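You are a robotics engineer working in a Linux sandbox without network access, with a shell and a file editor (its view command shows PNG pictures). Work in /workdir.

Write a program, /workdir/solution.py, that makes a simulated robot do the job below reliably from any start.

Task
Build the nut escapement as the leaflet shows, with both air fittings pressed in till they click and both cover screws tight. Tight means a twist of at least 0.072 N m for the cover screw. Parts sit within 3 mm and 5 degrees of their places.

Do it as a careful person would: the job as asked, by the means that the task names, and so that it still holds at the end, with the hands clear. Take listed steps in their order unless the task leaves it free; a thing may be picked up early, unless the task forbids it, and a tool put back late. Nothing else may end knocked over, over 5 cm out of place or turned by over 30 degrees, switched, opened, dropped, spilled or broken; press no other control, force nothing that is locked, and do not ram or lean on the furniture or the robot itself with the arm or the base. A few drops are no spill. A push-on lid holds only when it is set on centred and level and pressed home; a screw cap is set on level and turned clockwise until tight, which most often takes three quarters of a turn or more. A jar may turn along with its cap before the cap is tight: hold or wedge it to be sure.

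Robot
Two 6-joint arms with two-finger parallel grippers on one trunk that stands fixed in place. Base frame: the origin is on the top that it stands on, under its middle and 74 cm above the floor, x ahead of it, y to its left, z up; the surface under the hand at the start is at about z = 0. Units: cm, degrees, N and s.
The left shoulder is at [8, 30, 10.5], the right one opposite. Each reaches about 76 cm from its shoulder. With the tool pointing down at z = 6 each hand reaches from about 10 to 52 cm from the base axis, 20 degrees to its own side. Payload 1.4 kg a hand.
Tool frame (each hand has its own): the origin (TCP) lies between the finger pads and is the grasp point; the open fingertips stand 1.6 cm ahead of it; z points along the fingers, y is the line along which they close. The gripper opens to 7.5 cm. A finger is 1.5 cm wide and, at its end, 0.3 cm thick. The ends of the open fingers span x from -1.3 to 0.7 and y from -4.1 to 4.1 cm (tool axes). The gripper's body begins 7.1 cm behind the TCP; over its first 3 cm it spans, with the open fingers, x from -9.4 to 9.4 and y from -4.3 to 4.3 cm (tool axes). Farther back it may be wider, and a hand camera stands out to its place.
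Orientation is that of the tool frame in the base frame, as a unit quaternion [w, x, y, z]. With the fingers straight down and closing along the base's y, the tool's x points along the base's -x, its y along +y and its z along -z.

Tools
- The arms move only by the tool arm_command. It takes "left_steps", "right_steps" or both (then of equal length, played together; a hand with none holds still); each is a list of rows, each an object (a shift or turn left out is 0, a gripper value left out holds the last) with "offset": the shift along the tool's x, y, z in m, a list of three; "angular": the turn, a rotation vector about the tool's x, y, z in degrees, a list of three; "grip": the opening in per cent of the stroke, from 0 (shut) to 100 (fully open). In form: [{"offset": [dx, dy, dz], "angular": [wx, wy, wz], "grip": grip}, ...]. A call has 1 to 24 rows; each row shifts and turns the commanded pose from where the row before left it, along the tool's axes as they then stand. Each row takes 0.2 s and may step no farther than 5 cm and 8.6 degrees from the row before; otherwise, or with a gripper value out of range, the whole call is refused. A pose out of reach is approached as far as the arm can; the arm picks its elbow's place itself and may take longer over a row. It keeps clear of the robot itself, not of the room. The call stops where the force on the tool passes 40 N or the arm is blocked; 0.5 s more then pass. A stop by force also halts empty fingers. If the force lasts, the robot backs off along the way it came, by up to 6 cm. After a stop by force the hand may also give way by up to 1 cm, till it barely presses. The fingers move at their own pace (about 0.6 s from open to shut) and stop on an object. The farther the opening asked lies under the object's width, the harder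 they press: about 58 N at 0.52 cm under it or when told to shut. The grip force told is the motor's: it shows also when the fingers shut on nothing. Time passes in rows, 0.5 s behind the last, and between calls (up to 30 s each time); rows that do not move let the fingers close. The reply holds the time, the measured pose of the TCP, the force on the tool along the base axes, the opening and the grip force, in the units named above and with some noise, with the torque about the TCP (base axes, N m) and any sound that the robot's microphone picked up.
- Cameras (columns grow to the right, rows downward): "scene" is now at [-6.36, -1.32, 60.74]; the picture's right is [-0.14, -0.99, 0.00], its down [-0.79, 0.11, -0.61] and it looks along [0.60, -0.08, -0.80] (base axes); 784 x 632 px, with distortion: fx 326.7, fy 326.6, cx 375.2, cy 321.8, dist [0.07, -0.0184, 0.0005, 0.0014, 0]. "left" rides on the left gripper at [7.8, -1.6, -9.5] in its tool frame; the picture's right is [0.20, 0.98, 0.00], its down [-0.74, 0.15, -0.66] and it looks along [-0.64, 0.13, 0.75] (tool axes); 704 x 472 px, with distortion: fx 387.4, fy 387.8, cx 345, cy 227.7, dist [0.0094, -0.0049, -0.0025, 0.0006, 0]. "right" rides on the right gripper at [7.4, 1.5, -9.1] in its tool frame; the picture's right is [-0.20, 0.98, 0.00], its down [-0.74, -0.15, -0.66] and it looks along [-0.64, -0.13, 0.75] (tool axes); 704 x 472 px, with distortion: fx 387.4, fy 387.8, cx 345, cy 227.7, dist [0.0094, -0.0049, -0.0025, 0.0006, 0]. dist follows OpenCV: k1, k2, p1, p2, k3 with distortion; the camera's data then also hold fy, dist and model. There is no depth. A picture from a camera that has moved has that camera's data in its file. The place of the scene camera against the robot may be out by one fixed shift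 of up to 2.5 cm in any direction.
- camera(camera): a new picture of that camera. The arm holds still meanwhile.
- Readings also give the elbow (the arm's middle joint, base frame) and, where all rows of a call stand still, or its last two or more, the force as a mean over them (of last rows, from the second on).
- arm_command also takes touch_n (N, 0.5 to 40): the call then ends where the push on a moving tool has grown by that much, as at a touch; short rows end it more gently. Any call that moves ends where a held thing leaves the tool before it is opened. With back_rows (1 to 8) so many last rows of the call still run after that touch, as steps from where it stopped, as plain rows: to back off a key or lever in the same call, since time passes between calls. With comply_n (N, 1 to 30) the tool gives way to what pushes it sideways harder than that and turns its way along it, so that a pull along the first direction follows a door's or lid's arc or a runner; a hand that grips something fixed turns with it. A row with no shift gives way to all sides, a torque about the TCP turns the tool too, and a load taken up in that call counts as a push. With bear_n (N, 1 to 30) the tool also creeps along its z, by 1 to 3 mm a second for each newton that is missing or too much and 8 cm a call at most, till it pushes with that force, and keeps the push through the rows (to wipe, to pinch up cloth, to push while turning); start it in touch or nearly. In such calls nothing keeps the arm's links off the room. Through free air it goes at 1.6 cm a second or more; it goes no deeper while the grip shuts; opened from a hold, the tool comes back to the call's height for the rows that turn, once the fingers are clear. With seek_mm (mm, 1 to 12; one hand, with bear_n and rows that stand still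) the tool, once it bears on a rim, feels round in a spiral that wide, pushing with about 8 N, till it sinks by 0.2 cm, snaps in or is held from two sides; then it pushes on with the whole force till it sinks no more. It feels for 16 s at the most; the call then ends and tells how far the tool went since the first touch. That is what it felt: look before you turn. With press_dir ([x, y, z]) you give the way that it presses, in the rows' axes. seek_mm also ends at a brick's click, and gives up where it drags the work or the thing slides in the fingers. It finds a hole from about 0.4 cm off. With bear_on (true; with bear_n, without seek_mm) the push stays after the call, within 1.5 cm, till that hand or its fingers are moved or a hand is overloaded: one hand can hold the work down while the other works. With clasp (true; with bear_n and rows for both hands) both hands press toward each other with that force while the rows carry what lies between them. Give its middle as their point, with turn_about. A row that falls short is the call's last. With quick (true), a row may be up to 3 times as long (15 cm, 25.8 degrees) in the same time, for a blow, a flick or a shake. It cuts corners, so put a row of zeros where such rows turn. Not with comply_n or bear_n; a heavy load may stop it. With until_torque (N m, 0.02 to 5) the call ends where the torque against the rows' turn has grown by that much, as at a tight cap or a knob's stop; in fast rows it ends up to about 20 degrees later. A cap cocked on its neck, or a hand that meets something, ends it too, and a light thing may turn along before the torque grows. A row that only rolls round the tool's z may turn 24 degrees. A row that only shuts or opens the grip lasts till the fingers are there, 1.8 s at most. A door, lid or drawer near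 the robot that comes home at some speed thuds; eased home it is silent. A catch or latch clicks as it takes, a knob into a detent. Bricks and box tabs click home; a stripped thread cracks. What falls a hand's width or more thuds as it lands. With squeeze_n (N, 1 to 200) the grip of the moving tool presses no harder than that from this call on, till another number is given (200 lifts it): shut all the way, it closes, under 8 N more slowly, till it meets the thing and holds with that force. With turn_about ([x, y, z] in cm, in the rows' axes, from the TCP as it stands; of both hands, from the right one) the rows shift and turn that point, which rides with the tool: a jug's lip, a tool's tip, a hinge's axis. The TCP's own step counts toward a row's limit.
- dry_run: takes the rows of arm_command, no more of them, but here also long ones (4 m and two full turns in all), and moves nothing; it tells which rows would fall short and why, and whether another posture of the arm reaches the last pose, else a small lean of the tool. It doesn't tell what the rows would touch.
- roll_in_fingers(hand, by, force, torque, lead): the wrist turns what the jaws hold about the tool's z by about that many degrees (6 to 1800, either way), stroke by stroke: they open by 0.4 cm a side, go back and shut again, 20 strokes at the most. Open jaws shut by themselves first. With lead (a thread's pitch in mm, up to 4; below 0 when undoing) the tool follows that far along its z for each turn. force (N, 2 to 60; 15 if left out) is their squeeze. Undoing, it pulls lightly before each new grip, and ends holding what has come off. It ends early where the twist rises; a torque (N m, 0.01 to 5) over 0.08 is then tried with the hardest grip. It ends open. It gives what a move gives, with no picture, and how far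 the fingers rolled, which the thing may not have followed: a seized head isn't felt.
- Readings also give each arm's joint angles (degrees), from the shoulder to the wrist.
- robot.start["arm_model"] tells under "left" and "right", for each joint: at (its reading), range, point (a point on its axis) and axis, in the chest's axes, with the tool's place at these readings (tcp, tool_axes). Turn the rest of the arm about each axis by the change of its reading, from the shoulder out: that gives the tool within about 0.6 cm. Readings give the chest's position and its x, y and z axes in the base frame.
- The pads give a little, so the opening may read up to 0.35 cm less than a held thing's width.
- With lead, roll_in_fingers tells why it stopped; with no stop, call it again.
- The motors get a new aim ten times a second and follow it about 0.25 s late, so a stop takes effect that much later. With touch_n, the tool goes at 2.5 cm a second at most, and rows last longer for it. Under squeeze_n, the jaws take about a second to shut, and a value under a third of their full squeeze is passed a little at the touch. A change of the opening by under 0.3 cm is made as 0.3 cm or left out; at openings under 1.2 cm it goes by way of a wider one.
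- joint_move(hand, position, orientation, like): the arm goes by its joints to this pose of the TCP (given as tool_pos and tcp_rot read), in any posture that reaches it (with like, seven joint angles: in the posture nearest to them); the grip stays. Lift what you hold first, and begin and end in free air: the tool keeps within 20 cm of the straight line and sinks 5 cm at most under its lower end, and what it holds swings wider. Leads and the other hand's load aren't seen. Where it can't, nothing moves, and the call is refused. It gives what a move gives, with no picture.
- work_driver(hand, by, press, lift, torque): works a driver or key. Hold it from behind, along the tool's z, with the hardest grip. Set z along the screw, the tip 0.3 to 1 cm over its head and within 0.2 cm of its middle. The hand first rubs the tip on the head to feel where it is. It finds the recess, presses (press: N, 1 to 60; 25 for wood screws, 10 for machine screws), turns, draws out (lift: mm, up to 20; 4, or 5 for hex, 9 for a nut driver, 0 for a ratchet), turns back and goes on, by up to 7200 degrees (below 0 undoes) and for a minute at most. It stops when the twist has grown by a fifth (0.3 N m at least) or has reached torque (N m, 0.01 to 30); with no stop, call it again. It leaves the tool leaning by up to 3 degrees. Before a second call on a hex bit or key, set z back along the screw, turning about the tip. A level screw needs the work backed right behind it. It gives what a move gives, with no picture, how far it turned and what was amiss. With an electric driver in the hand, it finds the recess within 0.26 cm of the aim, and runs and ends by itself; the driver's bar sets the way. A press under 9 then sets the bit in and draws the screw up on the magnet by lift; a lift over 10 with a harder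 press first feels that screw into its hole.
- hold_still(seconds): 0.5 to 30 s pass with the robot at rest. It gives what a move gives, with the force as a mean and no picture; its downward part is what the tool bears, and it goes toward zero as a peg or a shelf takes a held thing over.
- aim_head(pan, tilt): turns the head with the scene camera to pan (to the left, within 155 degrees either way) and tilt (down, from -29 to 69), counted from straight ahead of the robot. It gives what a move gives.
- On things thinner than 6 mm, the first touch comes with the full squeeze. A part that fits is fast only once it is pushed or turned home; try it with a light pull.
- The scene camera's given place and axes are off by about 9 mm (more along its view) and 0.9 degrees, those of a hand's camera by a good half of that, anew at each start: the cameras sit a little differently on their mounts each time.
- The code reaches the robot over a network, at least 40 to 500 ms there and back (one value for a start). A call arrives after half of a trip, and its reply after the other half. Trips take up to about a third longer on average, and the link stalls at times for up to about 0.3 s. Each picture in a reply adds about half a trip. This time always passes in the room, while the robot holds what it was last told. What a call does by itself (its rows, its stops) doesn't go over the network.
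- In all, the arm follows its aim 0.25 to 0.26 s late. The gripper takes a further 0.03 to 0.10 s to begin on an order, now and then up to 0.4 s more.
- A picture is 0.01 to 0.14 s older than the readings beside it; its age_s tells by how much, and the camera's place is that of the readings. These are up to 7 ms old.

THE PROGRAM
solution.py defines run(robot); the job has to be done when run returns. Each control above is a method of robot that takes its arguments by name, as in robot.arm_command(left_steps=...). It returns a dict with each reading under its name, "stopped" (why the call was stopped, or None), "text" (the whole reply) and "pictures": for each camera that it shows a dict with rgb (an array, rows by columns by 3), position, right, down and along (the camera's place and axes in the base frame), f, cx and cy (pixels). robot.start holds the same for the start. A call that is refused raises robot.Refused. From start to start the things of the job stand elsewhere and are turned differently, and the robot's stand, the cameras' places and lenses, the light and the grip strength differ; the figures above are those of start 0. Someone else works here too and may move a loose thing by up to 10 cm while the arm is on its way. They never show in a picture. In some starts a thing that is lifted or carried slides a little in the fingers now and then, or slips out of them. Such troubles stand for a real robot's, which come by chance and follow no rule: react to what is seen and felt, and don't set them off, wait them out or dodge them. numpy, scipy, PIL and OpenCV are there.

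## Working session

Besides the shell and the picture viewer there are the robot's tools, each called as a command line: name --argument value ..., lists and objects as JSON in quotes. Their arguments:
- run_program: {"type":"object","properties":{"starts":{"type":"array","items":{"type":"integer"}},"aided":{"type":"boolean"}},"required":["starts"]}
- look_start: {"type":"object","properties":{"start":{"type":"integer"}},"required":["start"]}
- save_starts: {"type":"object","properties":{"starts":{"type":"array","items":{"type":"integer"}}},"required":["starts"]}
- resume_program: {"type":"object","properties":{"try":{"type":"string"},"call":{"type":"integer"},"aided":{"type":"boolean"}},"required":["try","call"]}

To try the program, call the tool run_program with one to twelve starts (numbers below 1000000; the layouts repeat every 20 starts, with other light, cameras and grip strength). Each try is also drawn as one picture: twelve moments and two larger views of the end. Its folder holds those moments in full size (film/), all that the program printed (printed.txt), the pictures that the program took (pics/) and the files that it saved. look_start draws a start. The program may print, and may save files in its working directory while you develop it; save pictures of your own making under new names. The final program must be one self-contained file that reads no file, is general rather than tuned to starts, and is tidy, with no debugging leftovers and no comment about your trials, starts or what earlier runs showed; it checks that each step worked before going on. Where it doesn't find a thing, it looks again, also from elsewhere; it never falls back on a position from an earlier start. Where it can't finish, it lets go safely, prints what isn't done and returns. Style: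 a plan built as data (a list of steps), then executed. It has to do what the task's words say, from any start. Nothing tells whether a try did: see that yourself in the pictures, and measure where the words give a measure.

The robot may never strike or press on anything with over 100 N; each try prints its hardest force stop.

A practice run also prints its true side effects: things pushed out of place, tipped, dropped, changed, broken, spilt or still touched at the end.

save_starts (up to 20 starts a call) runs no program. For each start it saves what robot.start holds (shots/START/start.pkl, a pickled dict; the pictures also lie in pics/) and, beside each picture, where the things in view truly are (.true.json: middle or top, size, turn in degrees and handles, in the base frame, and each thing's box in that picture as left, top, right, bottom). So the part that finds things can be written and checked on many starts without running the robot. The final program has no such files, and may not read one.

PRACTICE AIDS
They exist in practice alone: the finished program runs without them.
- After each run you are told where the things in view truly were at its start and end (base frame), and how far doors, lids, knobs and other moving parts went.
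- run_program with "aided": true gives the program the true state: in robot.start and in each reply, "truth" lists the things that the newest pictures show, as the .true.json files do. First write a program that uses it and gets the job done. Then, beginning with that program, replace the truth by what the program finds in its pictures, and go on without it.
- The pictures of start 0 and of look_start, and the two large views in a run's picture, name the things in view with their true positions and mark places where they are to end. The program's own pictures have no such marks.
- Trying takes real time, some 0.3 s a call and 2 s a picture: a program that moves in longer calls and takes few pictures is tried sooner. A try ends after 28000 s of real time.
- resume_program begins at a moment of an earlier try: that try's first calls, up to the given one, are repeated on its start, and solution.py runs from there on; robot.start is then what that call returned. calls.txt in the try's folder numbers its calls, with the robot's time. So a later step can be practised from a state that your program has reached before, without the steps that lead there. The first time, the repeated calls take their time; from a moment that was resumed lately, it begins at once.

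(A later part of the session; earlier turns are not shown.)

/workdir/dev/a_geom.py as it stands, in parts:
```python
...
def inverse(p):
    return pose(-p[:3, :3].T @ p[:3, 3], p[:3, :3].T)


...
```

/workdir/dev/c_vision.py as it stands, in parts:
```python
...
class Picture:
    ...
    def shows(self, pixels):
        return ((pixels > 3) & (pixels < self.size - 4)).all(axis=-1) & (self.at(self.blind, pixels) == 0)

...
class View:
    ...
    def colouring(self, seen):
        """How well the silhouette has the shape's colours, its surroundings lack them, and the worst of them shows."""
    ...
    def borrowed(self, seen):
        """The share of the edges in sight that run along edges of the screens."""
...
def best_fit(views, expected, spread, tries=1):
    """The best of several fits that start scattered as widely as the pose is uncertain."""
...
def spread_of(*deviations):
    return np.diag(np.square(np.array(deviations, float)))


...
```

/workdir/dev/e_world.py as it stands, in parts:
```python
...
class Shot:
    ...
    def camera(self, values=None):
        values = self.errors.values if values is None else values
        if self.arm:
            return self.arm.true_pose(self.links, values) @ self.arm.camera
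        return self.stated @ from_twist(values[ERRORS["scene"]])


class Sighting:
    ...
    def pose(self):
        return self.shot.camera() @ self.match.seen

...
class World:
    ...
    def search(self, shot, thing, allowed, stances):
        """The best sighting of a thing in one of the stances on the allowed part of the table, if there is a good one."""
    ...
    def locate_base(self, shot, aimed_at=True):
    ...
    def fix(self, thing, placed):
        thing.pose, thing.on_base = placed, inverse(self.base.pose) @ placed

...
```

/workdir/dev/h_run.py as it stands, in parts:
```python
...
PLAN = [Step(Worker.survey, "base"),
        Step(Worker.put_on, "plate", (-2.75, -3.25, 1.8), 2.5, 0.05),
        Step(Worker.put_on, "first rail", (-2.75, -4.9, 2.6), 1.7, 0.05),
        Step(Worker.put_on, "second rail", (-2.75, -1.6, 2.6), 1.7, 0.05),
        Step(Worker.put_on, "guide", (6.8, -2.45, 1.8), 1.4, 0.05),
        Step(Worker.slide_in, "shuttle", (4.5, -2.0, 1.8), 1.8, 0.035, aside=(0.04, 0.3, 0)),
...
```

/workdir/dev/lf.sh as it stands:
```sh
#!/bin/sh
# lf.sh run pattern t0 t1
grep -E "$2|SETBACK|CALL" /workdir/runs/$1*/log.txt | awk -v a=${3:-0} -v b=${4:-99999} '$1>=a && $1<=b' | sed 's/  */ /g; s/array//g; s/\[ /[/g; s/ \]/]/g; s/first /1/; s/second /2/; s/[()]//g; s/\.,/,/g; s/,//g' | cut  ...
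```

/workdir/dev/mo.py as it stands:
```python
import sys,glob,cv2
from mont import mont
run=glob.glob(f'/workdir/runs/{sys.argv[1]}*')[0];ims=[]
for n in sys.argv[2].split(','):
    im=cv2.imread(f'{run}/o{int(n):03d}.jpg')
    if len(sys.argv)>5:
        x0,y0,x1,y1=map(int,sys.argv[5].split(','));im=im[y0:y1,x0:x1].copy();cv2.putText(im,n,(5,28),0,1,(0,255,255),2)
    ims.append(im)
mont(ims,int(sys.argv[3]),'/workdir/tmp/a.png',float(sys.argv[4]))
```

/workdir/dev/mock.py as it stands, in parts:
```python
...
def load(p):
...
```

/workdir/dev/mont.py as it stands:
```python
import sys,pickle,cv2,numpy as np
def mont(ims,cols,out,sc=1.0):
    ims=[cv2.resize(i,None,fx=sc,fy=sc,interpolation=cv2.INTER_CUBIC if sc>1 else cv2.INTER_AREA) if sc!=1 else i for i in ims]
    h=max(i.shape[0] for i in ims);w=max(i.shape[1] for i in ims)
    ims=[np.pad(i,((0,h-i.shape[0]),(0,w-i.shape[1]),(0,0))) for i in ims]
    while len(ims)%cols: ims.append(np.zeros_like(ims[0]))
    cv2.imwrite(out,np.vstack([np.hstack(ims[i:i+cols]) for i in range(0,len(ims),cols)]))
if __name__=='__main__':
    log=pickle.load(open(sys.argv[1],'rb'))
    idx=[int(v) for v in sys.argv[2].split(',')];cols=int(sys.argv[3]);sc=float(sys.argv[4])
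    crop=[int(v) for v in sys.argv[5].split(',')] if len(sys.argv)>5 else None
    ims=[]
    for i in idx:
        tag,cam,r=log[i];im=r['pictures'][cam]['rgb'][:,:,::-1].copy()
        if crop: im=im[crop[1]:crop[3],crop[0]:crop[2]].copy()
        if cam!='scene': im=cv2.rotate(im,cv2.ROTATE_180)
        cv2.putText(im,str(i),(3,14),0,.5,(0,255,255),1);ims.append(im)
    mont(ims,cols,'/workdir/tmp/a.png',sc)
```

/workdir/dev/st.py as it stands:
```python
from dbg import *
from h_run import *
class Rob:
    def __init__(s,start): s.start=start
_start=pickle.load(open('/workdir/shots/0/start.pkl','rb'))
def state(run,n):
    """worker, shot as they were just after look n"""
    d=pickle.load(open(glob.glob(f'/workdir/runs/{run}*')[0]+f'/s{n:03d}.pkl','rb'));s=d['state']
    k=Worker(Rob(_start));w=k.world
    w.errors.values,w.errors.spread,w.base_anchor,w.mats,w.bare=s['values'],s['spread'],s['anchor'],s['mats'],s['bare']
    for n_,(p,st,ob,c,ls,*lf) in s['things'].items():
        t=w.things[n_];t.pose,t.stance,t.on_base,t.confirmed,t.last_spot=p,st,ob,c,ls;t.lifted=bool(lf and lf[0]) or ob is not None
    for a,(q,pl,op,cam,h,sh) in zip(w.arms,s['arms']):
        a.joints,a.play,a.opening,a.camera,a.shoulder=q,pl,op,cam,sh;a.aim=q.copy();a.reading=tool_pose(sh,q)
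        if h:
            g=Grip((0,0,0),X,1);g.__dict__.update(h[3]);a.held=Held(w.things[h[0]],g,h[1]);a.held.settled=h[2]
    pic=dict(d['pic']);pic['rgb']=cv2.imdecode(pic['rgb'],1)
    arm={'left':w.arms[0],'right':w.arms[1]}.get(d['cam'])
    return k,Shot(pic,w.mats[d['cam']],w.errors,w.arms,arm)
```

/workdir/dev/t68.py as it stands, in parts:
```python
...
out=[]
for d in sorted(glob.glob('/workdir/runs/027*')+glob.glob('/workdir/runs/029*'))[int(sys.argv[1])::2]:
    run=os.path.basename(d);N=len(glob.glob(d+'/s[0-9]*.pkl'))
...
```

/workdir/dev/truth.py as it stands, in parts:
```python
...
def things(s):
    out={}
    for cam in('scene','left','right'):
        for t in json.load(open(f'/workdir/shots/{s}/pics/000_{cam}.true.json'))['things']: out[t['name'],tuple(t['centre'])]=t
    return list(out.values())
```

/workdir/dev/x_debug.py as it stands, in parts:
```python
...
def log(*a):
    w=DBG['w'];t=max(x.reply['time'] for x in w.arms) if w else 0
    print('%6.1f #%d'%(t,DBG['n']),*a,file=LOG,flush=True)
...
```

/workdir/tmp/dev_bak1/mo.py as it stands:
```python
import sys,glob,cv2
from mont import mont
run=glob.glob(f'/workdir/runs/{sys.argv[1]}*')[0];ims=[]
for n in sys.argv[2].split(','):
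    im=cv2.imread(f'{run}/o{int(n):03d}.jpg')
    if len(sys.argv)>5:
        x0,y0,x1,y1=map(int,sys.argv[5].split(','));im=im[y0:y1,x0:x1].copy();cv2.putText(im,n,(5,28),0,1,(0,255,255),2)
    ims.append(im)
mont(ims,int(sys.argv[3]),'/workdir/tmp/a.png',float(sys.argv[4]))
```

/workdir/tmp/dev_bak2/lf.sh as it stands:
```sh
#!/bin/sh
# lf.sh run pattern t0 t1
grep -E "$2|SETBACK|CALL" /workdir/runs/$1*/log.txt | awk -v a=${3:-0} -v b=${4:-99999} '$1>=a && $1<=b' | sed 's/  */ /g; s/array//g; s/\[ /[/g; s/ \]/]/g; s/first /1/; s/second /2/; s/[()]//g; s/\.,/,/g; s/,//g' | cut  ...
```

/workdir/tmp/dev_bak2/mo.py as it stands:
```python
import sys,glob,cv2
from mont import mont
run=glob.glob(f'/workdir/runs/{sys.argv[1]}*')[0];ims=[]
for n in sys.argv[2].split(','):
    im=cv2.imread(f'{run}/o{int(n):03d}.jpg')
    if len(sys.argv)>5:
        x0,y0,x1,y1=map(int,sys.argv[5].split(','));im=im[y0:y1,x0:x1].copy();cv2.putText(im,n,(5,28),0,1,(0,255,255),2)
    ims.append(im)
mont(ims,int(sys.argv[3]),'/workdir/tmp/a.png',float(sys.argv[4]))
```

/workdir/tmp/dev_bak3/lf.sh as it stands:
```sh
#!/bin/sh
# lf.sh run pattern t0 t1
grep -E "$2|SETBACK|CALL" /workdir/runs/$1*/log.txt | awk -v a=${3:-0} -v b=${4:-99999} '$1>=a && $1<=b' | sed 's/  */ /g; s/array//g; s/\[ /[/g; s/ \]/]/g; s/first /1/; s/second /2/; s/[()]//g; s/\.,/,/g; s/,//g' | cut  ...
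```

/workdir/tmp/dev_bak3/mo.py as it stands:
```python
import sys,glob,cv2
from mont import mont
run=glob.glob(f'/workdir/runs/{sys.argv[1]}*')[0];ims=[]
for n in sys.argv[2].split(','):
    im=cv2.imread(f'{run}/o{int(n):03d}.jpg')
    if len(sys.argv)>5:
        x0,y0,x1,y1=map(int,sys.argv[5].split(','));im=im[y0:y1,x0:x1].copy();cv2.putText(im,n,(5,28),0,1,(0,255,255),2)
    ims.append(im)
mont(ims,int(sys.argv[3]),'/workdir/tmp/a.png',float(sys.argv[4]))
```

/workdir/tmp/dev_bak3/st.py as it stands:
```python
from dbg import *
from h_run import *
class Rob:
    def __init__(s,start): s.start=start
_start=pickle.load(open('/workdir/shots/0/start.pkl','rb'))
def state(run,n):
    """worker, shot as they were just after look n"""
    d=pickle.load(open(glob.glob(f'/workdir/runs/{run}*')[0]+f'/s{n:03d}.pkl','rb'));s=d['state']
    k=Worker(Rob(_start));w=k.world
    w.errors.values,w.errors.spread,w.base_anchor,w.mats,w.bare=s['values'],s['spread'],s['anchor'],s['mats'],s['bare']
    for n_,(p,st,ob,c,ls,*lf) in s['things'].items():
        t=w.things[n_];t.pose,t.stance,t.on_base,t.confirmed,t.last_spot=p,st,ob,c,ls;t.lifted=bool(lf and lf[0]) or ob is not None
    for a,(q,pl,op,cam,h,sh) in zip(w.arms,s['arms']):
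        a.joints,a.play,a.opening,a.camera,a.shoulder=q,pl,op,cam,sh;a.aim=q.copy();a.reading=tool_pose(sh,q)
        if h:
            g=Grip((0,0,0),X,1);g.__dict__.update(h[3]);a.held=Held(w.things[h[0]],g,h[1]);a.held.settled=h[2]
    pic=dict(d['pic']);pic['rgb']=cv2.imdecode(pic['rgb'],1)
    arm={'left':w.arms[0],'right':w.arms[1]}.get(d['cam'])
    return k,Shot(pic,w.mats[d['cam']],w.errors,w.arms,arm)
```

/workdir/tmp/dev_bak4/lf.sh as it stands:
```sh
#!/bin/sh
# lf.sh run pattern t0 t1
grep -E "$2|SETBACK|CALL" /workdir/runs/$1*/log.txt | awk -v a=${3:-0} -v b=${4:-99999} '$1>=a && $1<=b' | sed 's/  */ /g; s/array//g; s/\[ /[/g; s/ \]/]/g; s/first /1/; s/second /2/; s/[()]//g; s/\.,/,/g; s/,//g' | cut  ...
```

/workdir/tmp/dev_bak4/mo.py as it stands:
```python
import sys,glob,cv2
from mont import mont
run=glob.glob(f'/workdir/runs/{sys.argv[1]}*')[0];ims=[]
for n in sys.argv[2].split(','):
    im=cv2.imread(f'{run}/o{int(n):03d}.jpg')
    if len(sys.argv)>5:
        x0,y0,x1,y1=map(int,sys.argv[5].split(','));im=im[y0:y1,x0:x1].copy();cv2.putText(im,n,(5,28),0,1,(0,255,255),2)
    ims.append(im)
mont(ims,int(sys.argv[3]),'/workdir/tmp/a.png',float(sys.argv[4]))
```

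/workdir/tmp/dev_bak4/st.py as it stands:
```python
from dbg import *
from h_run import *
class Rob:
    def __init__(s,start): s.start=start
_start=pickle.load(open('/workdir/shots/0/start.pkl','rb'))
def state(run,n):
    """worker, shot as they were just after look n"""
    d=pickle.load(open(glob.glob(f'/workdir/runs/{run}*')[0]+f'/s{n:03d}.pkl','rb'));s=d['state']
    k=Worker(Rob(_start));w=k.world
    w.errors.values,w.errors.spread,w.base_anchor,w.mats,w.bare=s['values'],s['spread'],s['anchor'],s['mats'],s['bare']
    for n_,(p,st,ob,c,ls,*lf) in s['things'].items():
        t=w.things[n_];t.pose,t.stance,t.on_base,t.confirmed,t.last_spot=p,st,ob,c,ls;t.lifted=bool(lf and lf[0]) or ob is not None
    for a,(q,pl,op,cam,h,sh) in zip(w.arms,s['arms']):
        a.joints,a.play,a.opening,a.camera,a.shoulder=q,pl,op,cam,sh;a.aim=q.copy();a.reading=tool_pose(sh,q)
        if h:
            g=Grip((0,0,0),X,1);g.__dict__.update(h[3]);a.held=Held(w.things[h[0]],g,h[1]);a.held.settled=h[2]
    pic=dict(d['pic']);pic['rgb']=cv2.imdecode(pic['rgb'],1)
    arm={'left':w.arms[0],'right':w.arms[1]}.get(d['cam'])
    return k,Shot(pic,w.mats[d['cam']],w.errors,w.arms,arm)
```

```bash
cd /workdir/dev; sh lf.sh 029_start64 "second fitting|SITS|ENTER|RECOVER|LET_GO|closed|plan|SET_DOWN" 560 800 150 | head -n 36; echo;  sh lf.sh 029_start67 "second fitting|SITS|ENTER|RECOVER|LET_GO|closed|plan|SET_DOWN|better|height" 640 920 150 | head -n 60
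```

```text
 562.8 #53 SITS 1fitting True [-0.02 -0.02 0. 0.05 -0.02 -0.28] sup 0.92
 581.1 #54 closed True 1.16 1.15
 587.9 #54 CALL arm_command None | ['heard: snap']
 589.5 #54 LET_GO
 593.7 #55 SITS 1fitting True [0.03 0.03 -0.01 -0.03 0.04 -1.23] sup 0.92
 599.1 #56 forget 2fitting
 599.1 #56 forget 2fitting
 599.1 #57 forget 2fitting
 599.1 #58 forget 2fitting
 618.9 #59 forget 2fitting
 627.5 #60 seen 2fitting [19.64 -44.18 0.65] yaw 121 tilt 88 sup 0.75 in 0.73 out 0.67 vis 0.86 
 627.5 #60 plan 2fitting 'right' [0.  0.  1.6] 'tilt 20' [-20 7 131 61 16 -55.] False [38. -40.36 0.52]
 646.7 #61 forget 2fitting
 646.7 #61 closed False 3.81 1.28
 653.1 #62 forget 2fitting
 656.5 #63 forget 2fitting
 661.7 #64 forget 2fitting
 665.9 #65 seen 2fitting [45.35 71.67 0.55] yaw 149 tilt 88 sup 0.66 in 0.81 out 0.80 vis 0.88 
 678.0 #66 forget 2fitting
 678.0 #66 forget 2fitting
 680.5 #67 forget 2fitting
 682.9 #68 forget 2fitting
 687.2 #69 forget 2fitting
 691.7 #70 seen 2fitting [22.47 -49.06 0.62] yaw -61 tilt 88 sup 0.75 in 0.74 out 0.38 vis 0.95 
 691.7 #70 plan 2fitting 'right' [0.  0.  1.9] 'tilt 37' [-65 3 130 57 -35 -100.] True None
 708.0 #71 forget 2fitting
 708.0 #71 closed False 3.81 1.28
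 714.5 #72 forget 2fitting
 718.0 #73 seen 2fitting [10.88 -38.22 0.56] yaw -15 tilt 88 sup 0.64 in 0.81 out 0.95 vis 0.37 
 718.0 #73 plan 2fitting None True None
 729.9 #74 forget 2fitting
 729.9 #74 seen 2fitting [11.39 -26.78 0.64] yaw 12 tilt 88 sup 0.68 in 0.71 out 0.92 vis 0.33 
 729.9 #74 plan 2fitting None True None
 733.9 #75 seen 2fitting [11.34 -25.94 0.59] yaw -8 tilt 88 sup 0.66 in 0.74 out 0.99 vis 0.35 
 733.9 #75 plan 2fitting None True None
 733.9 #75 plan 2fitting None True None

 641.4 #64 height 0.15 off [-0.09 0.23 0.04 0.23 0.01 -0.15] lag [-0.51 0.73 1.03 -1.3 0.8 -0.86] F [3.4 1. 4.6]
 641.4 #64 LET_GO
 648.1 #65 seen 2fitting [48.17 -46.78 0.51] yaw -120 tilt 88 sup 0.74 in 0.94 out 0.99 vis 1.00 
 648.1 #65 plan 2fitting 'right' [0.  0.  1.9] 'tilt 43' [-21 18 118 3 6 14.] True None
 654.0 #66 seen 2fitting [48.31 -47.18 0.56] yaw -121 tilt 88 sup 0.70 in 0.76 out 0.99 vis 1.00 
 669.0 #66 closed True 1.05 1.28
 669.0 #66 ENTER
 677.3 #67 held 2fitting [-0.06 -0.06 -0.08 1.1 1.32 -1.37] sup 0.82 n 39 open 1.05 true err [0.17 -0.04 -0.68] tilt 9.8/10
 687.3 #68 held 2fitting [-0.06 -0.06 -0.07 0.89 1.34 -1.18] sup 0.78 n 39 open 1.05 true err [0.15 0. -0.65] tilt 11.4/12
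 694.9 #68 height 0.01 off [-0.13 -0.06 0.01 0.22 0.05 0.24] lag [-0.44 0.92 0.99 -1.05 -1.19 -0.71] F [-0.4 0.6 2.1]
 694.9 #68 LET_GO
 700.7 #69 SITS 2fitting False
 700.7 #69 SETBACK the 2fitting doesn't sit in its place
 700.7 #69 RECOVER
 708.6 #70 SITS 2fitting False
 710.8 #71 seen 2fitting [37.24 -3.03 2.37] yaw 34 tilt 89 sup 0.86 in 0.78 out 0.28 vis 0.91 loose
 717.6 #72 seen 2fitting [37.16 -3. 2.39] yaw 40 tilt 90 sup 0.86 in 0.83 out 0.41 vis 0.68 loose
 717.6 #72 plan 2fitting 'right' [0.  0.  1.6] 'tilt 11' [47 25 94 51 3 -66.] False [19.18 9.68 0.52]
 732.0 #73 seen 2fitting [37.09 -3.07 2.43] yaw 36 tilt 92 sup 0.82 in 0.96 out 0.12 vis 0.78 loose
 743.2 #73 closed True 1.05 1.28
 743.2 #73 SET_DOWN
 751.2 #74 held 2fitting [-0.06 -0.04 -0.01 -1.61 0.03 -0.45] sup 0.73 n 74 open 1.05 true err [-0.07 0.09 -0.02] tilt 90.8/86
 754.7 #74 height -0.05 off [0.04 -0.08 -0.04 0.01 -0.01 0.09] lag [0.35 1.24 0.73 -1.07 0.71 -0.48] F [0.3 0.8 4.1]
 754.7 #74 LET_GO
 773.8 #75 seen 2fitting [17.7 9.11 0.53] yaw -58 tilt 88 sup 0.86 in 0.87 out 1.00 vis 0.92 
 773.8 #75 plan 2fitting 'right' [0.  0.  1.9] 'tilt 43' [83 13 120 16 31 49.] True None
 789.1 #75 plan 2fitting 'right' [0.  0.  1.9] 'tilt 37' [81 15 115 24 26 49.] True None
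 791.4 #75 plan 2fitting 'left' [0.  0.  1.9] 'tilt 30' [-90 16 123 57 -25 54.] True None
 808.6 #76 seen 2fitting [17.77 9.13 0.44] yaw -57 tilt 88 sup 0.77 in 0.76 out 1.00 vis 0.95 
 819.3 #76 closed True 1.12 1.28
 819.3 #76 ENTER
 827.8 #77 held 2fitting [0.07 0.03 -0. 1.54 0.86 1.09] sup 0.81 n 65 open 1.08 true err [0.24 0.15 0.18] tilt 11.8/13
 836.7 #78 held 2fitting [0.08 0.17 0.04 16.36 -6.7 10.62] sup 0.91 n 81 open 1.08 true err [0.2 -0.03 -0.] tilt 3.4/12
 836.7 #79 held 2fitting [0.07 0.17 0.05 17.02 -6.03 10.99] sup 0.92 n 80 open 1.08 true err [0.2 -0.01 0.06] tilt 4.1/12
 848.3 #79 height 0.33 off [0.02 -0.29 0.33 -0.91 -0.08 0.03] lag [0.16 0.84 0.68 -0.61 0.21 0.52] F [1.6 -0.6 2.8]
 848.3 #79 LET_GO
 854.7 #80 SITS 2fitting False [0.03 -0.09 0.14 1.9 -0.4 3.32] sup 0.89
 854.7 #80 SETBACK the 2fitting doesn't sit in its place
 854.7 #80 RECOVER
 869.1 #81 SITS 2fitting True [0.02 0.09 0.02 -0.13 0.01 -0.94] sup 0.83
 872.6 #82 host 2fitting [4.37 6.14 3.82 0.08 -0.14 60.19]
 887.4 #82 closed True 1.12 1.15
 894.2 #82 CALL arm_command None | ['heard: snap']
 895.9 #82 LET_GO
 900.0 #83 SITS 2fitting True [-0.01 0.05 0.01 -0.06 -0.01 1.74] sup 0.82
 911.9 #85 plan cover 'left' [2.6 0.  1.3] 'tilt 7' [-9 38 73 62 -2 -14.] True None
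```

```bash
cd /workdir/dev; python3 mo.py 029_start67 66,67,68,77,78,80 3 1.0 400,300,1000,800
```

```text
(no output)
```

View /workdir/tmp/a.png

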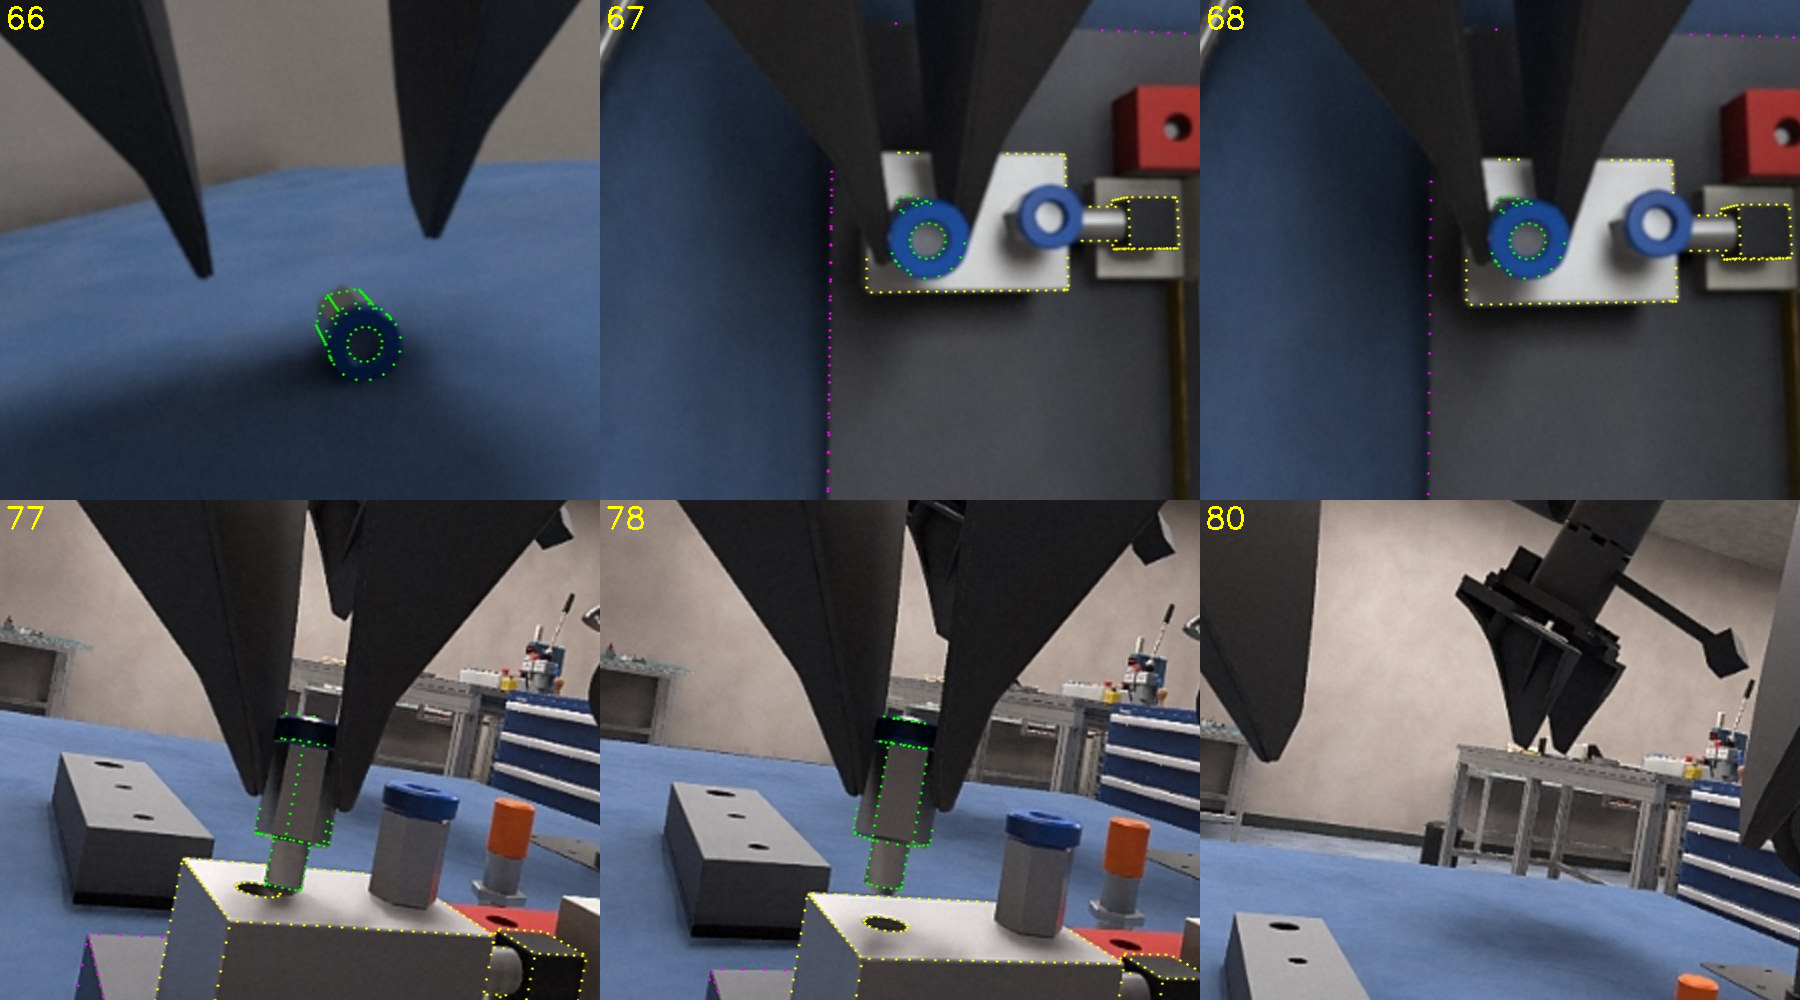

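```bash
cd /workdir/dev; sh lf.sh 029_start70 "stroke" 1500 2200 130 | sed -n 9,30p; sh lf.sh 029_start60 "SITS|shows|LET_GO" 1300 1360 130; sh lf.sh 029_start64 "seen (first|second) fitting" 0 560 130 | cut -c1-110 | head -n 14; python3 mo.py 029_start64 5,56,58,60 2 0.5
```

```text
1796.7 #99 stroke 8 left 0.11 depth 0.12 twist 0.023 idle 0.037 True 0.76 [2.9 43.0]
1823.1 #99 stroke 9 left 0.07 depth 0.12 twist 0.010 idle 0.037 True 0.76 [2.9 -147.0]
1849.0 #100 stroke 10 left 0.02 depth 0.12 twist 0.043 idle 0.037 True 0.76 [2.9 20.0]
1874.7 #101 stroke 11 left 0.00 depth 0.12 twist 0.067 idle 0.037 True 0.76 [2.8 -127.0]
1898.3 #102 CALL arm_command stopped in row 11 left hand: the held thing left the tool; the commanded pose is now the measured one
1898.3 #102 stroke 12 left -0.00 depth 0.19 twist -0.037 idle 0.037 False 0.0 [2.8 -129.0]
1921.2 #103 stroke 13 left -0.00 depth 0.26 twist 0.137 idle 0.037 True 0.72 [2.8 -137.0]
1946.7 #104 stroke 14 left -0.00 depth 0.26 twist 0.070 idle 0.037 True 0.72 [2.8 -155.0]
1974.5 #105 stroke 15 left -0.00 depth 0.30 twist 0.060 idle 0.037 True 0.72 [2.8 -155.0]
2003.7 #106 stroke 16 left 0.00 depth 0.30 twist 0.070 idle 0.037 True 0.72 [2.8 -155.0]
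2029.5 #107 stroke 17 left 0.00 depth 0.30 twist 0.077 idle 0.037 True 0.72 [2.8 -157.0]
2057.9 #108 stroke 18 left -0.00 depth 0.30 twist 0.077 idle 0.037 True 0.72 [2.8 -158.0]
2085.3 #109 stroke 19 left 0.00 depth 0.30 twist 0.097 idle 0.037 True 0.72 [2.8 -158.0]
2111.1 #110 stroke 20 left -0.00 depth 0.30 twist 0.073 idle 0.037 True 0.76 [2.8 -159.0]
2139.6 #111 stroke 21 left 0.00 depth 0.30 twist 0.097 idle 0.037 True 0.76 [2.8 -161.0]
2165.0 #112 stroke 22 left -0.00 depth 0.30 twist 0.113 idle 0.037 True 0.76 [2.8 -161.0]
1336.0 #87 LET_GO
1340.8 #88 shows False [-0.01 -0.01 0.01 1.57 -1.77 3.4]
1340.8 #88 SITS 2screw False [-0.01 -0.01 0.01 1.57 -1.77 3.4] sup 0.79
1340.8 #88 SETBACK the 2screw doesn't sit in its place
1347.2 #89 shows True [-0.04 -0.04 0.01 0.1 -0.1 -13.04]
1347.2 #89 SITS 2screw True [-0.03 -0.05 0.01 0.11 -0.09 -3.04] sup 0.61
 54.7 #11 seen 1fitting [31.02 -27.5 0.52] yaw 127 tilt 88 sup 0.87 in 0.82 out 0.99 vis 0.97 
 54.7 #11 seen 2fitting [3.92 4.29 0.58] yaw 74 tilt 88 sup 0.71 in 0.79 out 0.69 vis 0.95 
 400.4 #41 seen 1fitting [30.22 -27.63 0.55] yaw 129 tilt 88 sup 0.82 in 0.86 out 0.99 vis 0.65 
 466.4 #46 seen 1fitting [30.3 -27.42 0.54] yaw 126 tilt 88 sup 0.78 in 0.89 out 0.98 vis 1.00 
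 472.6 #47 seen 1fitting [30.37 -27.49 0.55] yaw 128 tilt 88 sup 0.79 in 0.91 out 0.99 vis 1.00 
 501.8 #49 seen 1fitting [29.65 -23.3 0.51] yaw -162 tilt 88 sup 0.78 in 0.86 out 0.99 vis 0.88 
 515.9 #50 seen 1fitting [30.19 -23.62 0.58] yaw -166 tilt 88 sup 0.77 in 0.76 out 0.99 vis 1.00 
```

View /workdir/tmp/a.png

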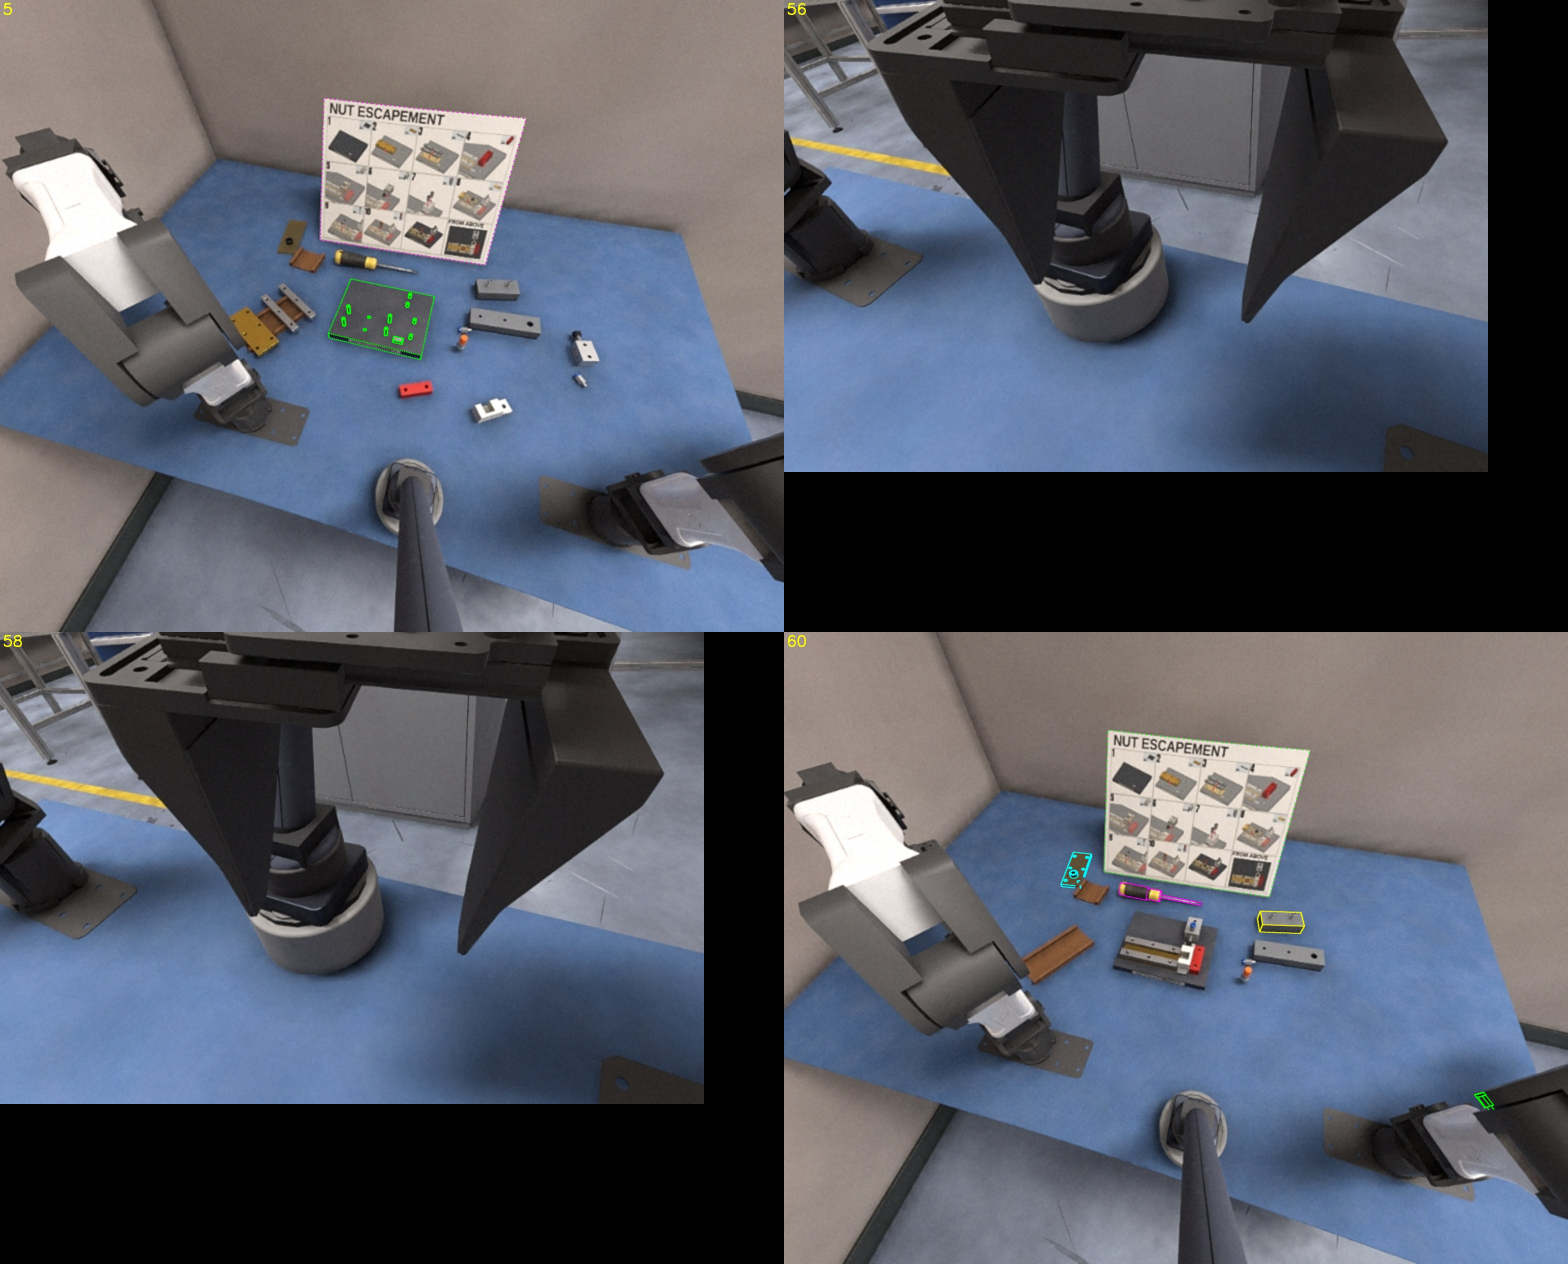

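```bash
cd /workdir/dev; sh lf.sh 029_start54 "stroke" 1330 1600 100 | head -n 6; cat > t70.py <<'E'
from st import *
import sys,collections,os,re
out=[]
def feats(w,sh,th,seat):
    view, back = w.view(sh, th, seat), inverse(sh.camera())
    r=th.period>60
    m=best_fit([view], back @ seat, spread_of(0.05, 0.05, 0.03, 0.3, 0.3, 0.6 if r else 20), 3)
    if m.count<8: return None
    i,o,p=view.colouring(m.seen)
    return (m.support,i,p,view.borrowed(m.seen),m.in_sight,m.count,w.shows(sh,th,seat)[0])
for d in sorted(glob.glob('/workdir/runs/027*')+glob.glob('/workdir/runs/029*'))[int(sys.argv[1])::2]:
    run=os.path.basename(d)
    for l in open(d+'/log.txt'):
        m=re.search(r'#(\d+) SITS (.*?) (True|False)',l)
        if not m: continue
        n,name=int(m.group(1)),m.group(2);k,sh=state(run,n);w=k.world
        if not w.locate_base(sh): continue
        i=[s.thing for s in PLAN].index(name)
        for j in (i,i+1):
            if j>=len(PLAN): continue
            st=PLAN[j];th=w.things[st.thing]
            if j>i:
                t=w.things[name];w.fix(t,k.seats(PLAN[i])[0] if t.pose is None else max(k.seats(PLAN[i]),key=lambda e:np.trace(e[:3,:3].T@t.pose[:3,:3])))
                if m.group(3)=='False': continue
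            seats=k.seats(st);seat=seats[0] if th.pose is None or j>i else max(seats,key=lambda e:np.trace(e[:3,:3].T@th.pose[:3,:3]))
            f=feats(w,sh,th,seat)
            if f: out.append((run,n,st.thing,m.group(3) if j==i else 'empty',f))
pickle.dump(out,open(f'/workdir/tmp/sit{sys.argv[1]}.pkl','wb'))
E
python3 t70.py 0 & python3 t70.py 1; wait; cat > t71.py <<'E'
import pickle,numpy as np,collections
np.set_printoptions(precision=2,suppress=True,linewidth=200)
R=sum((pickle.load(open(f'/workdir/tmp/sit{i}.pkl','rb')) for i in (0,1)),[])
by=collections.defaultdict(list)
for r in R: by[r[2].split()[-1],r[3]].append(r)
for k,v in sorted(by.items()):
    F=np.array([r[4] for r in v],float)
    print(k,len(v),'passes',int(F[:,6].sum()),'sup,in,pal,borrow,vis',*np.percentile(F,[0,10,50,100] if k[1]=='True' else [0,50,90,100],axis=0).T[:5])
for r in R:
    if r[3]=='True' and r[4][0]<.74 or r[3]=='empty' and r[4][6]: print(r[:4],np.array(r[4],float))
E
python3 t71.py
```

```text
1363.9 #100 stroke 0 left 0.45 depth 0.12 twist 0.013 idle 0.057 True 0.77 [4.7 161.0]
1386.4 #100 stroke 1 left 0.41 depth 0.12 twist 0.130 idle 0.057 True 0.8 [4.9 11.0]
1398.3 #100 stroke 2 left 0.37 depth 0.12 twist 0.000 idle 0.057 False 0.0 [2.8 76.0]
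1407.5 #101 stroke 3 left 0.37 depth 0.19 twist 0.000 idle 0.057 False 0.0 [2.8 76.0]
1416.8 #102 stroke 4 left 0.37 depth 0.26 twist 0.000 idle 0.057 False 0.0 [2.8 76.0]
1427.6 #103 stroke 5 left 0.37 depth 0.30 twist 0.000 idle 0.057 False 0.0 [2.8 76.0]
('cover', 'True') 20 passes 20 sup,in,pal,borrow,vis [0.63 0.82 0.88 0.92] [0.35 0.51 0.62 0.89] [0.14 0.19 0.41 0.61] [0.17 0.24 0.45 0.53] [0.64 0.71 0.82 1.  ]
('cover', 'empty') 32 passes 3 sup,in,pal,borrow,vis [0.32 0.49 0.67 0.96] [0.04 0.27 0.32 0.32] [0.04 0.24 0.3  0.32] [0.12 0.42 0.7  1.  ] [0.04 0.48 0.73 0.8 ]
('cylinder', 'True') 22 passes 22 sup,in,pal,borrow,vis [0.84 0.89 0.92 0.94] [0.99 0.99 1.   1.  ] [0.83 0.89 0.96 0.97] [0.02 0.04 0.06 0.16] [0.76 0.77 0.84 0.95]
('cylinder', 'empty') 22 passes 0 sup,in,pal,borrow,vis [0.14 0.29 0.46 0.47] [0.67 0.74 0.81 0.88] [0.61 0.71 0.78 0.87] [0.04 0.08 0.13 0.2 ] [0.76 0.81 0.86 0.87]
('fitting', 'False') 2 passes 0 sup,in,pal,borrow,vis [0.27 0.27 0.27 0.27] [0.49 0.52 0.55 0.56] [0.01 0.01 0.01 0.01] [0.19 0.28 0.35 0.37] [0.44 0.61 0.76 0.79]
('fitting', 'True') 84 passes 84 sup,in,pal,borrow,vis [0.77 0.82 0.89 0.95] [0.39 0.5  0.83 0.95] [0.01 0.01 0.69 0.88] [0.   0.03 0.18 0.46] [0.44 0.5  0.78 0.88]
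('fitting', 'empty') 66 passes 0 sup,in,pal,borrow,vis [0.11 0.28 0.43 0.54] [0.13 0.55 0.57 0.68] [0.01 0.01 0.01 0.03] [0.05 0.26 0.38 0.44] [0.45 0.79 0.84 0.89]
('guide', 'True') 22 passes 22 sup,in,pal,borrow,vis [0.89 0.92 0.94 0.95] [0.92 0.95 0.98 1.  ] [0.92 0.95 0.98 1.  ] [0.01 0.04 0.07 0.14] [0.68 0.73 0.78 0.81]
('guide', 'empty') 21 passes 0 sup,in,pal,borrow,vis [0.13 0.22 0.35 0.42] [0. 0. 0. 0.] [0. 0. 0. 0.] [0.1  0.17 0.25 0.31] [0.78 0.79 0.79 0.8 ]
('plate', 'False') 2 passes 0 sup,in,pal,borrow,vis [0.25 0.28 0.31 0.31] [0.02 0.03 0.04 0.04] [0.02 0.03 0.04 0.04] [0.07 0.08 0.08 0.08] [0.56 0.6  0.63 0.64]
('plate', 'True') 24 passes 24 sup,in,pal,borrow,vis [0.94 0.94 0.95 0.96] [0.9  0.92 0.96 0.99] [0.9  0.92 0.96 0.99] [0.01 0.07 0.13 0.22] [0.5  0.51 0.6  0.71]
('rail', 'True') 47 passes 47 sup,in,pal,borrow,vis [0.84 0.88 0.93 0.95] [0.71 0.74 0.9  1.  ] [0.71 0.74 0.9  1.  ] [0.01 0.04 0.37 0.55] [0.48 0.5  0.57 0.78]
('rail', 'empty') 48 passes 0 sup,in,pal,borrow,vis [0.18 0.39 0.52 0.59] [0.04 0.2  0.29 0.56] [0.04 0.2  0.29 0.56] [0.08 0.2  0.46 0.48] [0.52 0.66 0.77 0.8 ]
('screw', 'False') 2 passes 0 sup,in,pal,borrow,vis [0.64 0.65 0.65 0.65] [0.86 0.92 0.98 0.99] [0.86 0.92 0.98 0.99] [0.3  0.31 0.32 0.32] [0.48 0.49 0.49 0.49]
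('screw', 'True') 40 passes 40 sup,in,pal,borrow,vis [0.73 0.8  0.87 0.92] [0.83 0.92 0.96 0.99] [0.83 0.92 0.96 0.99] [0.09 0.15 0.25 0.59] [0.47 0.47 0.48 0.57]
('screw', 'empty') 40 passes 2 sup,in,pal,borrow,vis [0.13 0.36 0.49 0.63] [0.5  0.55 0.66 0.9 ] [0.5  0.55 0.66 0.9 ] [0.1  0.25 0.52 0.57] [0.42 0.48 0.51 0.58]
('sensor', 'False') 2 passes 0 sup,in,pal,borrow,vis [0.54 0.54 0.55 0.55] [0.64 0.69 0.72 0.73] [0.55 0.62 0.67 0.68] [0.26 0.34 0.4  0.41] [0.72 0.72 0.73 0.73]
('sensor', 'True') 18 passes 18 sup,in,pal,borrow,vis [0.8  0.81 0.88 0.91] [0.66 0.75 0.82 0.91] [0.55 0.63 0.74 0.9 ] [0.21 0.24 0.36 0.53] [0.51 0.72 0.73 0.78]
('sensor', 'empty') 20 passes 3 sup,in,pal,borrow,vis [0.34 0.46 0.56 0.65] [0.26 0.32 0.34 0.37] [0.01 0.02 0.05 0.05] [0.22 0.43 0.52 0.67] [0.73 0.74 0.77 0.78]
('shuttle', 'False') 4 passes 0 sup,in,pal,borrow,vis [0.56 0.61 0.64 0.65] [0.77 0.81 0.85 0.86] [0.77 0.81 0.85 0.86] [0.01 0.07 0.14 0.16] [0.67 0.73 0.81 0.82]
('shuttle', 'True') 22 passes 22 sup,in,pal,borrow,vis [0.91 0.92 0.93 0.95] [0.79 0.81 0.89 0.97] [0.79 0.81 0.89 0.97] [0.07 0.13 0.25 0.37] [0.65 0.67 0.74 0.93]
('shuttle', 'empty') 22 passes 6 sup,in,pal,borrow,vis [0.27 0.49 0.59 0.63] [0.46 0.59 0.62 0.64] [0.46 0.59 0.62 0.64] [0.04 0.33 0.43 0.44] [0.56 0.81 0.91 0.94]
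('027_start49', 66, 'first screw', 'empty') [ 0.63  0.57  0.57  0.54  0.58 46.    1.  ]
('027_start49', 85, 'sensor', 'empty') [ 0.65  0.28  0.01  0.67  0.75 82.    1.  ]
('027_start52', 71, 'cover', 'empty') [ 0.96  0.08  0.08  1.    0.04 11.    1.  ]
('029_start48', 57, 'shuttle', 'empty') [  0.6    0.51   0.51   0.41   0.91 175.     1.  ]
('029_start60', 64, 'cover', 'empty') [ 0.67  0.04  0.04  0.69  0.06 16.    1.  ]
('029_start60', 67, 'cover', 'True') [  0.63   0.35   0.19   0.53   1.   301.     1.  ]
('029_start64', 106, 'second screw', 'empty') [ 0.6   0.54  0.54  0.52  0.53 46.    1.  ]
('029_start64', 123, 'sensor', 'empty') [ 0.56  0.26  0.02  0.47  0.76 79.    1.  ]
('029_start70', 35, 'shuttle', 'empty') [  0.63   0.59   0.59   0.29   0.82 162.     1.  ]
('029_start70', 94, 'sensor', 'empty') [ 0.57  0.3   0.02  0.43  0.75 80.    1.  ]
('027_start48', 32, 'shuttle', 'empty') [  0.55   0.57   0.57   0.43   0.94 186.     1.  ]
('027_start57', 36, 'shuttle', 'empty') [  0.58   0.56   0.56   0.35   0.9  168.     1.  ]
('027_start57', 75, 'cover', 'empty') [ 0.61  0.32  0.25  0.63  0.28 77.    1.  ]
('027_start61', 37, 'shuttle', 'empty') [  0.61   0.56   0.56   0.29   0.9  175.     1.  ]
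('029_start54', 34, 'shuttle', 'empty') [  0.58   0.46   0.46   0.4    0.59 112.     1.  ]
('029_start54', 97, 'second screw', 'True') [ 0.73  0.91  0.91  0.43  0.5  46.    1.  ]
```

```bash
cd /workdir/dev; cat t50.py; python3 - <<'E'
import pickle,numpy as np
R=sum((pickle.load(open(f'/workdir/tmp/sit{i}.pkl','rb')) for i in (0,1)),[])
print(sorted(round(r[4][0],2) for r in R if 'screw' in r[2] and r[3]=='True')[:10])
E
ls ../runs/029_start60/ | head -n 5; tail -n 3 ../runs/029_start60/calls.txt
```

```text
from st import *
import sys
run=sys.argv[1];name=sys.argv[2].replace('1','first ').replace('2','second ');ims=[]
for n in map(int,sys.argv[3].split(',')):
    k,sh=state(run,n);w=k.world;th=w.things[name];t0=time.time()
    th.lifted=th.lifted or 'L' in sys.argv[4];acc=[]
    if 'F' in sys.argv[4]: th.forget()
    oa=w.accept
    w.accept=lambda t,s:(acc.append((t,s)),oa(t,s))
    if sh.arm: w.review(sh,th)
    else: w.find(sh,w.missing(),th)
    s=[s for t,s in acc if t is th]
    txt='%d %s '%(n,sh.arm.side[0] if sh.arm else 's')
    if th.pose is None: txt+='none'
    else:
        txt+='%s tilt %.0f '%(th.middle.round(1),tilt_of(th.pose))
        if s: s=s[-1];txt+='sup %.2f in %.2f pal %.2f vis %.2f bor %.2f %s'%(s.match.support,s.inner,s.palest,s.match.in_sight,s.view.borrowed(s.match.seen),'loose'*(s.stance is None))
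        else: txt+='holder'
        if 'P' in sys.argv[4]:
            step=[p for p in PLAN if p.thing==name][0];g,spot,final=k.planner.next_move(th,*k.goal(step))
            txt+=' | '+str(g and (g.arm.side[0],g.grip.point.tolist(),g.grip.axis.round(1).tolist(),round(tilt_of(th.guess()@g.tool@turn(X,180))),final))
    print(txt,'others',[t.name.split()[-1][:4] for t,_ in acc if t is not th],'%.0fs'%(time.time()-t0),flush=True)
    if th.pose is not None: ims.append(overlay([(w.view(sh,th,th.pose),inverse(sh.camera())@th.pose)],2,200,text=str(n)))
if ims: mont(ims,min(len(ims),4),'/workdir/tmp/a.png',1)
[np.float64(0.73), np.float64(0.78), np.float64(0.79), np.float64(0.79), np.float64(0.8), np.float64(0.8), np.float64(0.8), np.float64(0.81), np.float64(0.83), np.float64(0.83)]
calls.txt
film
film.png
log.txt
moves.pkl
1251 2791.0 s arm_command
1252 2791.3 s camera
1253 2796.2 s arm_command
```

```bash
cd /workdir/dev; python3 t50.py 029_start60 cover 67,70,73 FLP; python3 t50.py 029_start54 2screw 96,97,98 FLP
```

```text
67 r none others ['sens'] 11s
70 r none others ['driv', 'rest'] 16s
73 r none others ['driv'] 19s
96 l none others ['rest'] 4s
97 l none others ['driv'] 5s
98 l none others ['rest'] 5s
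```

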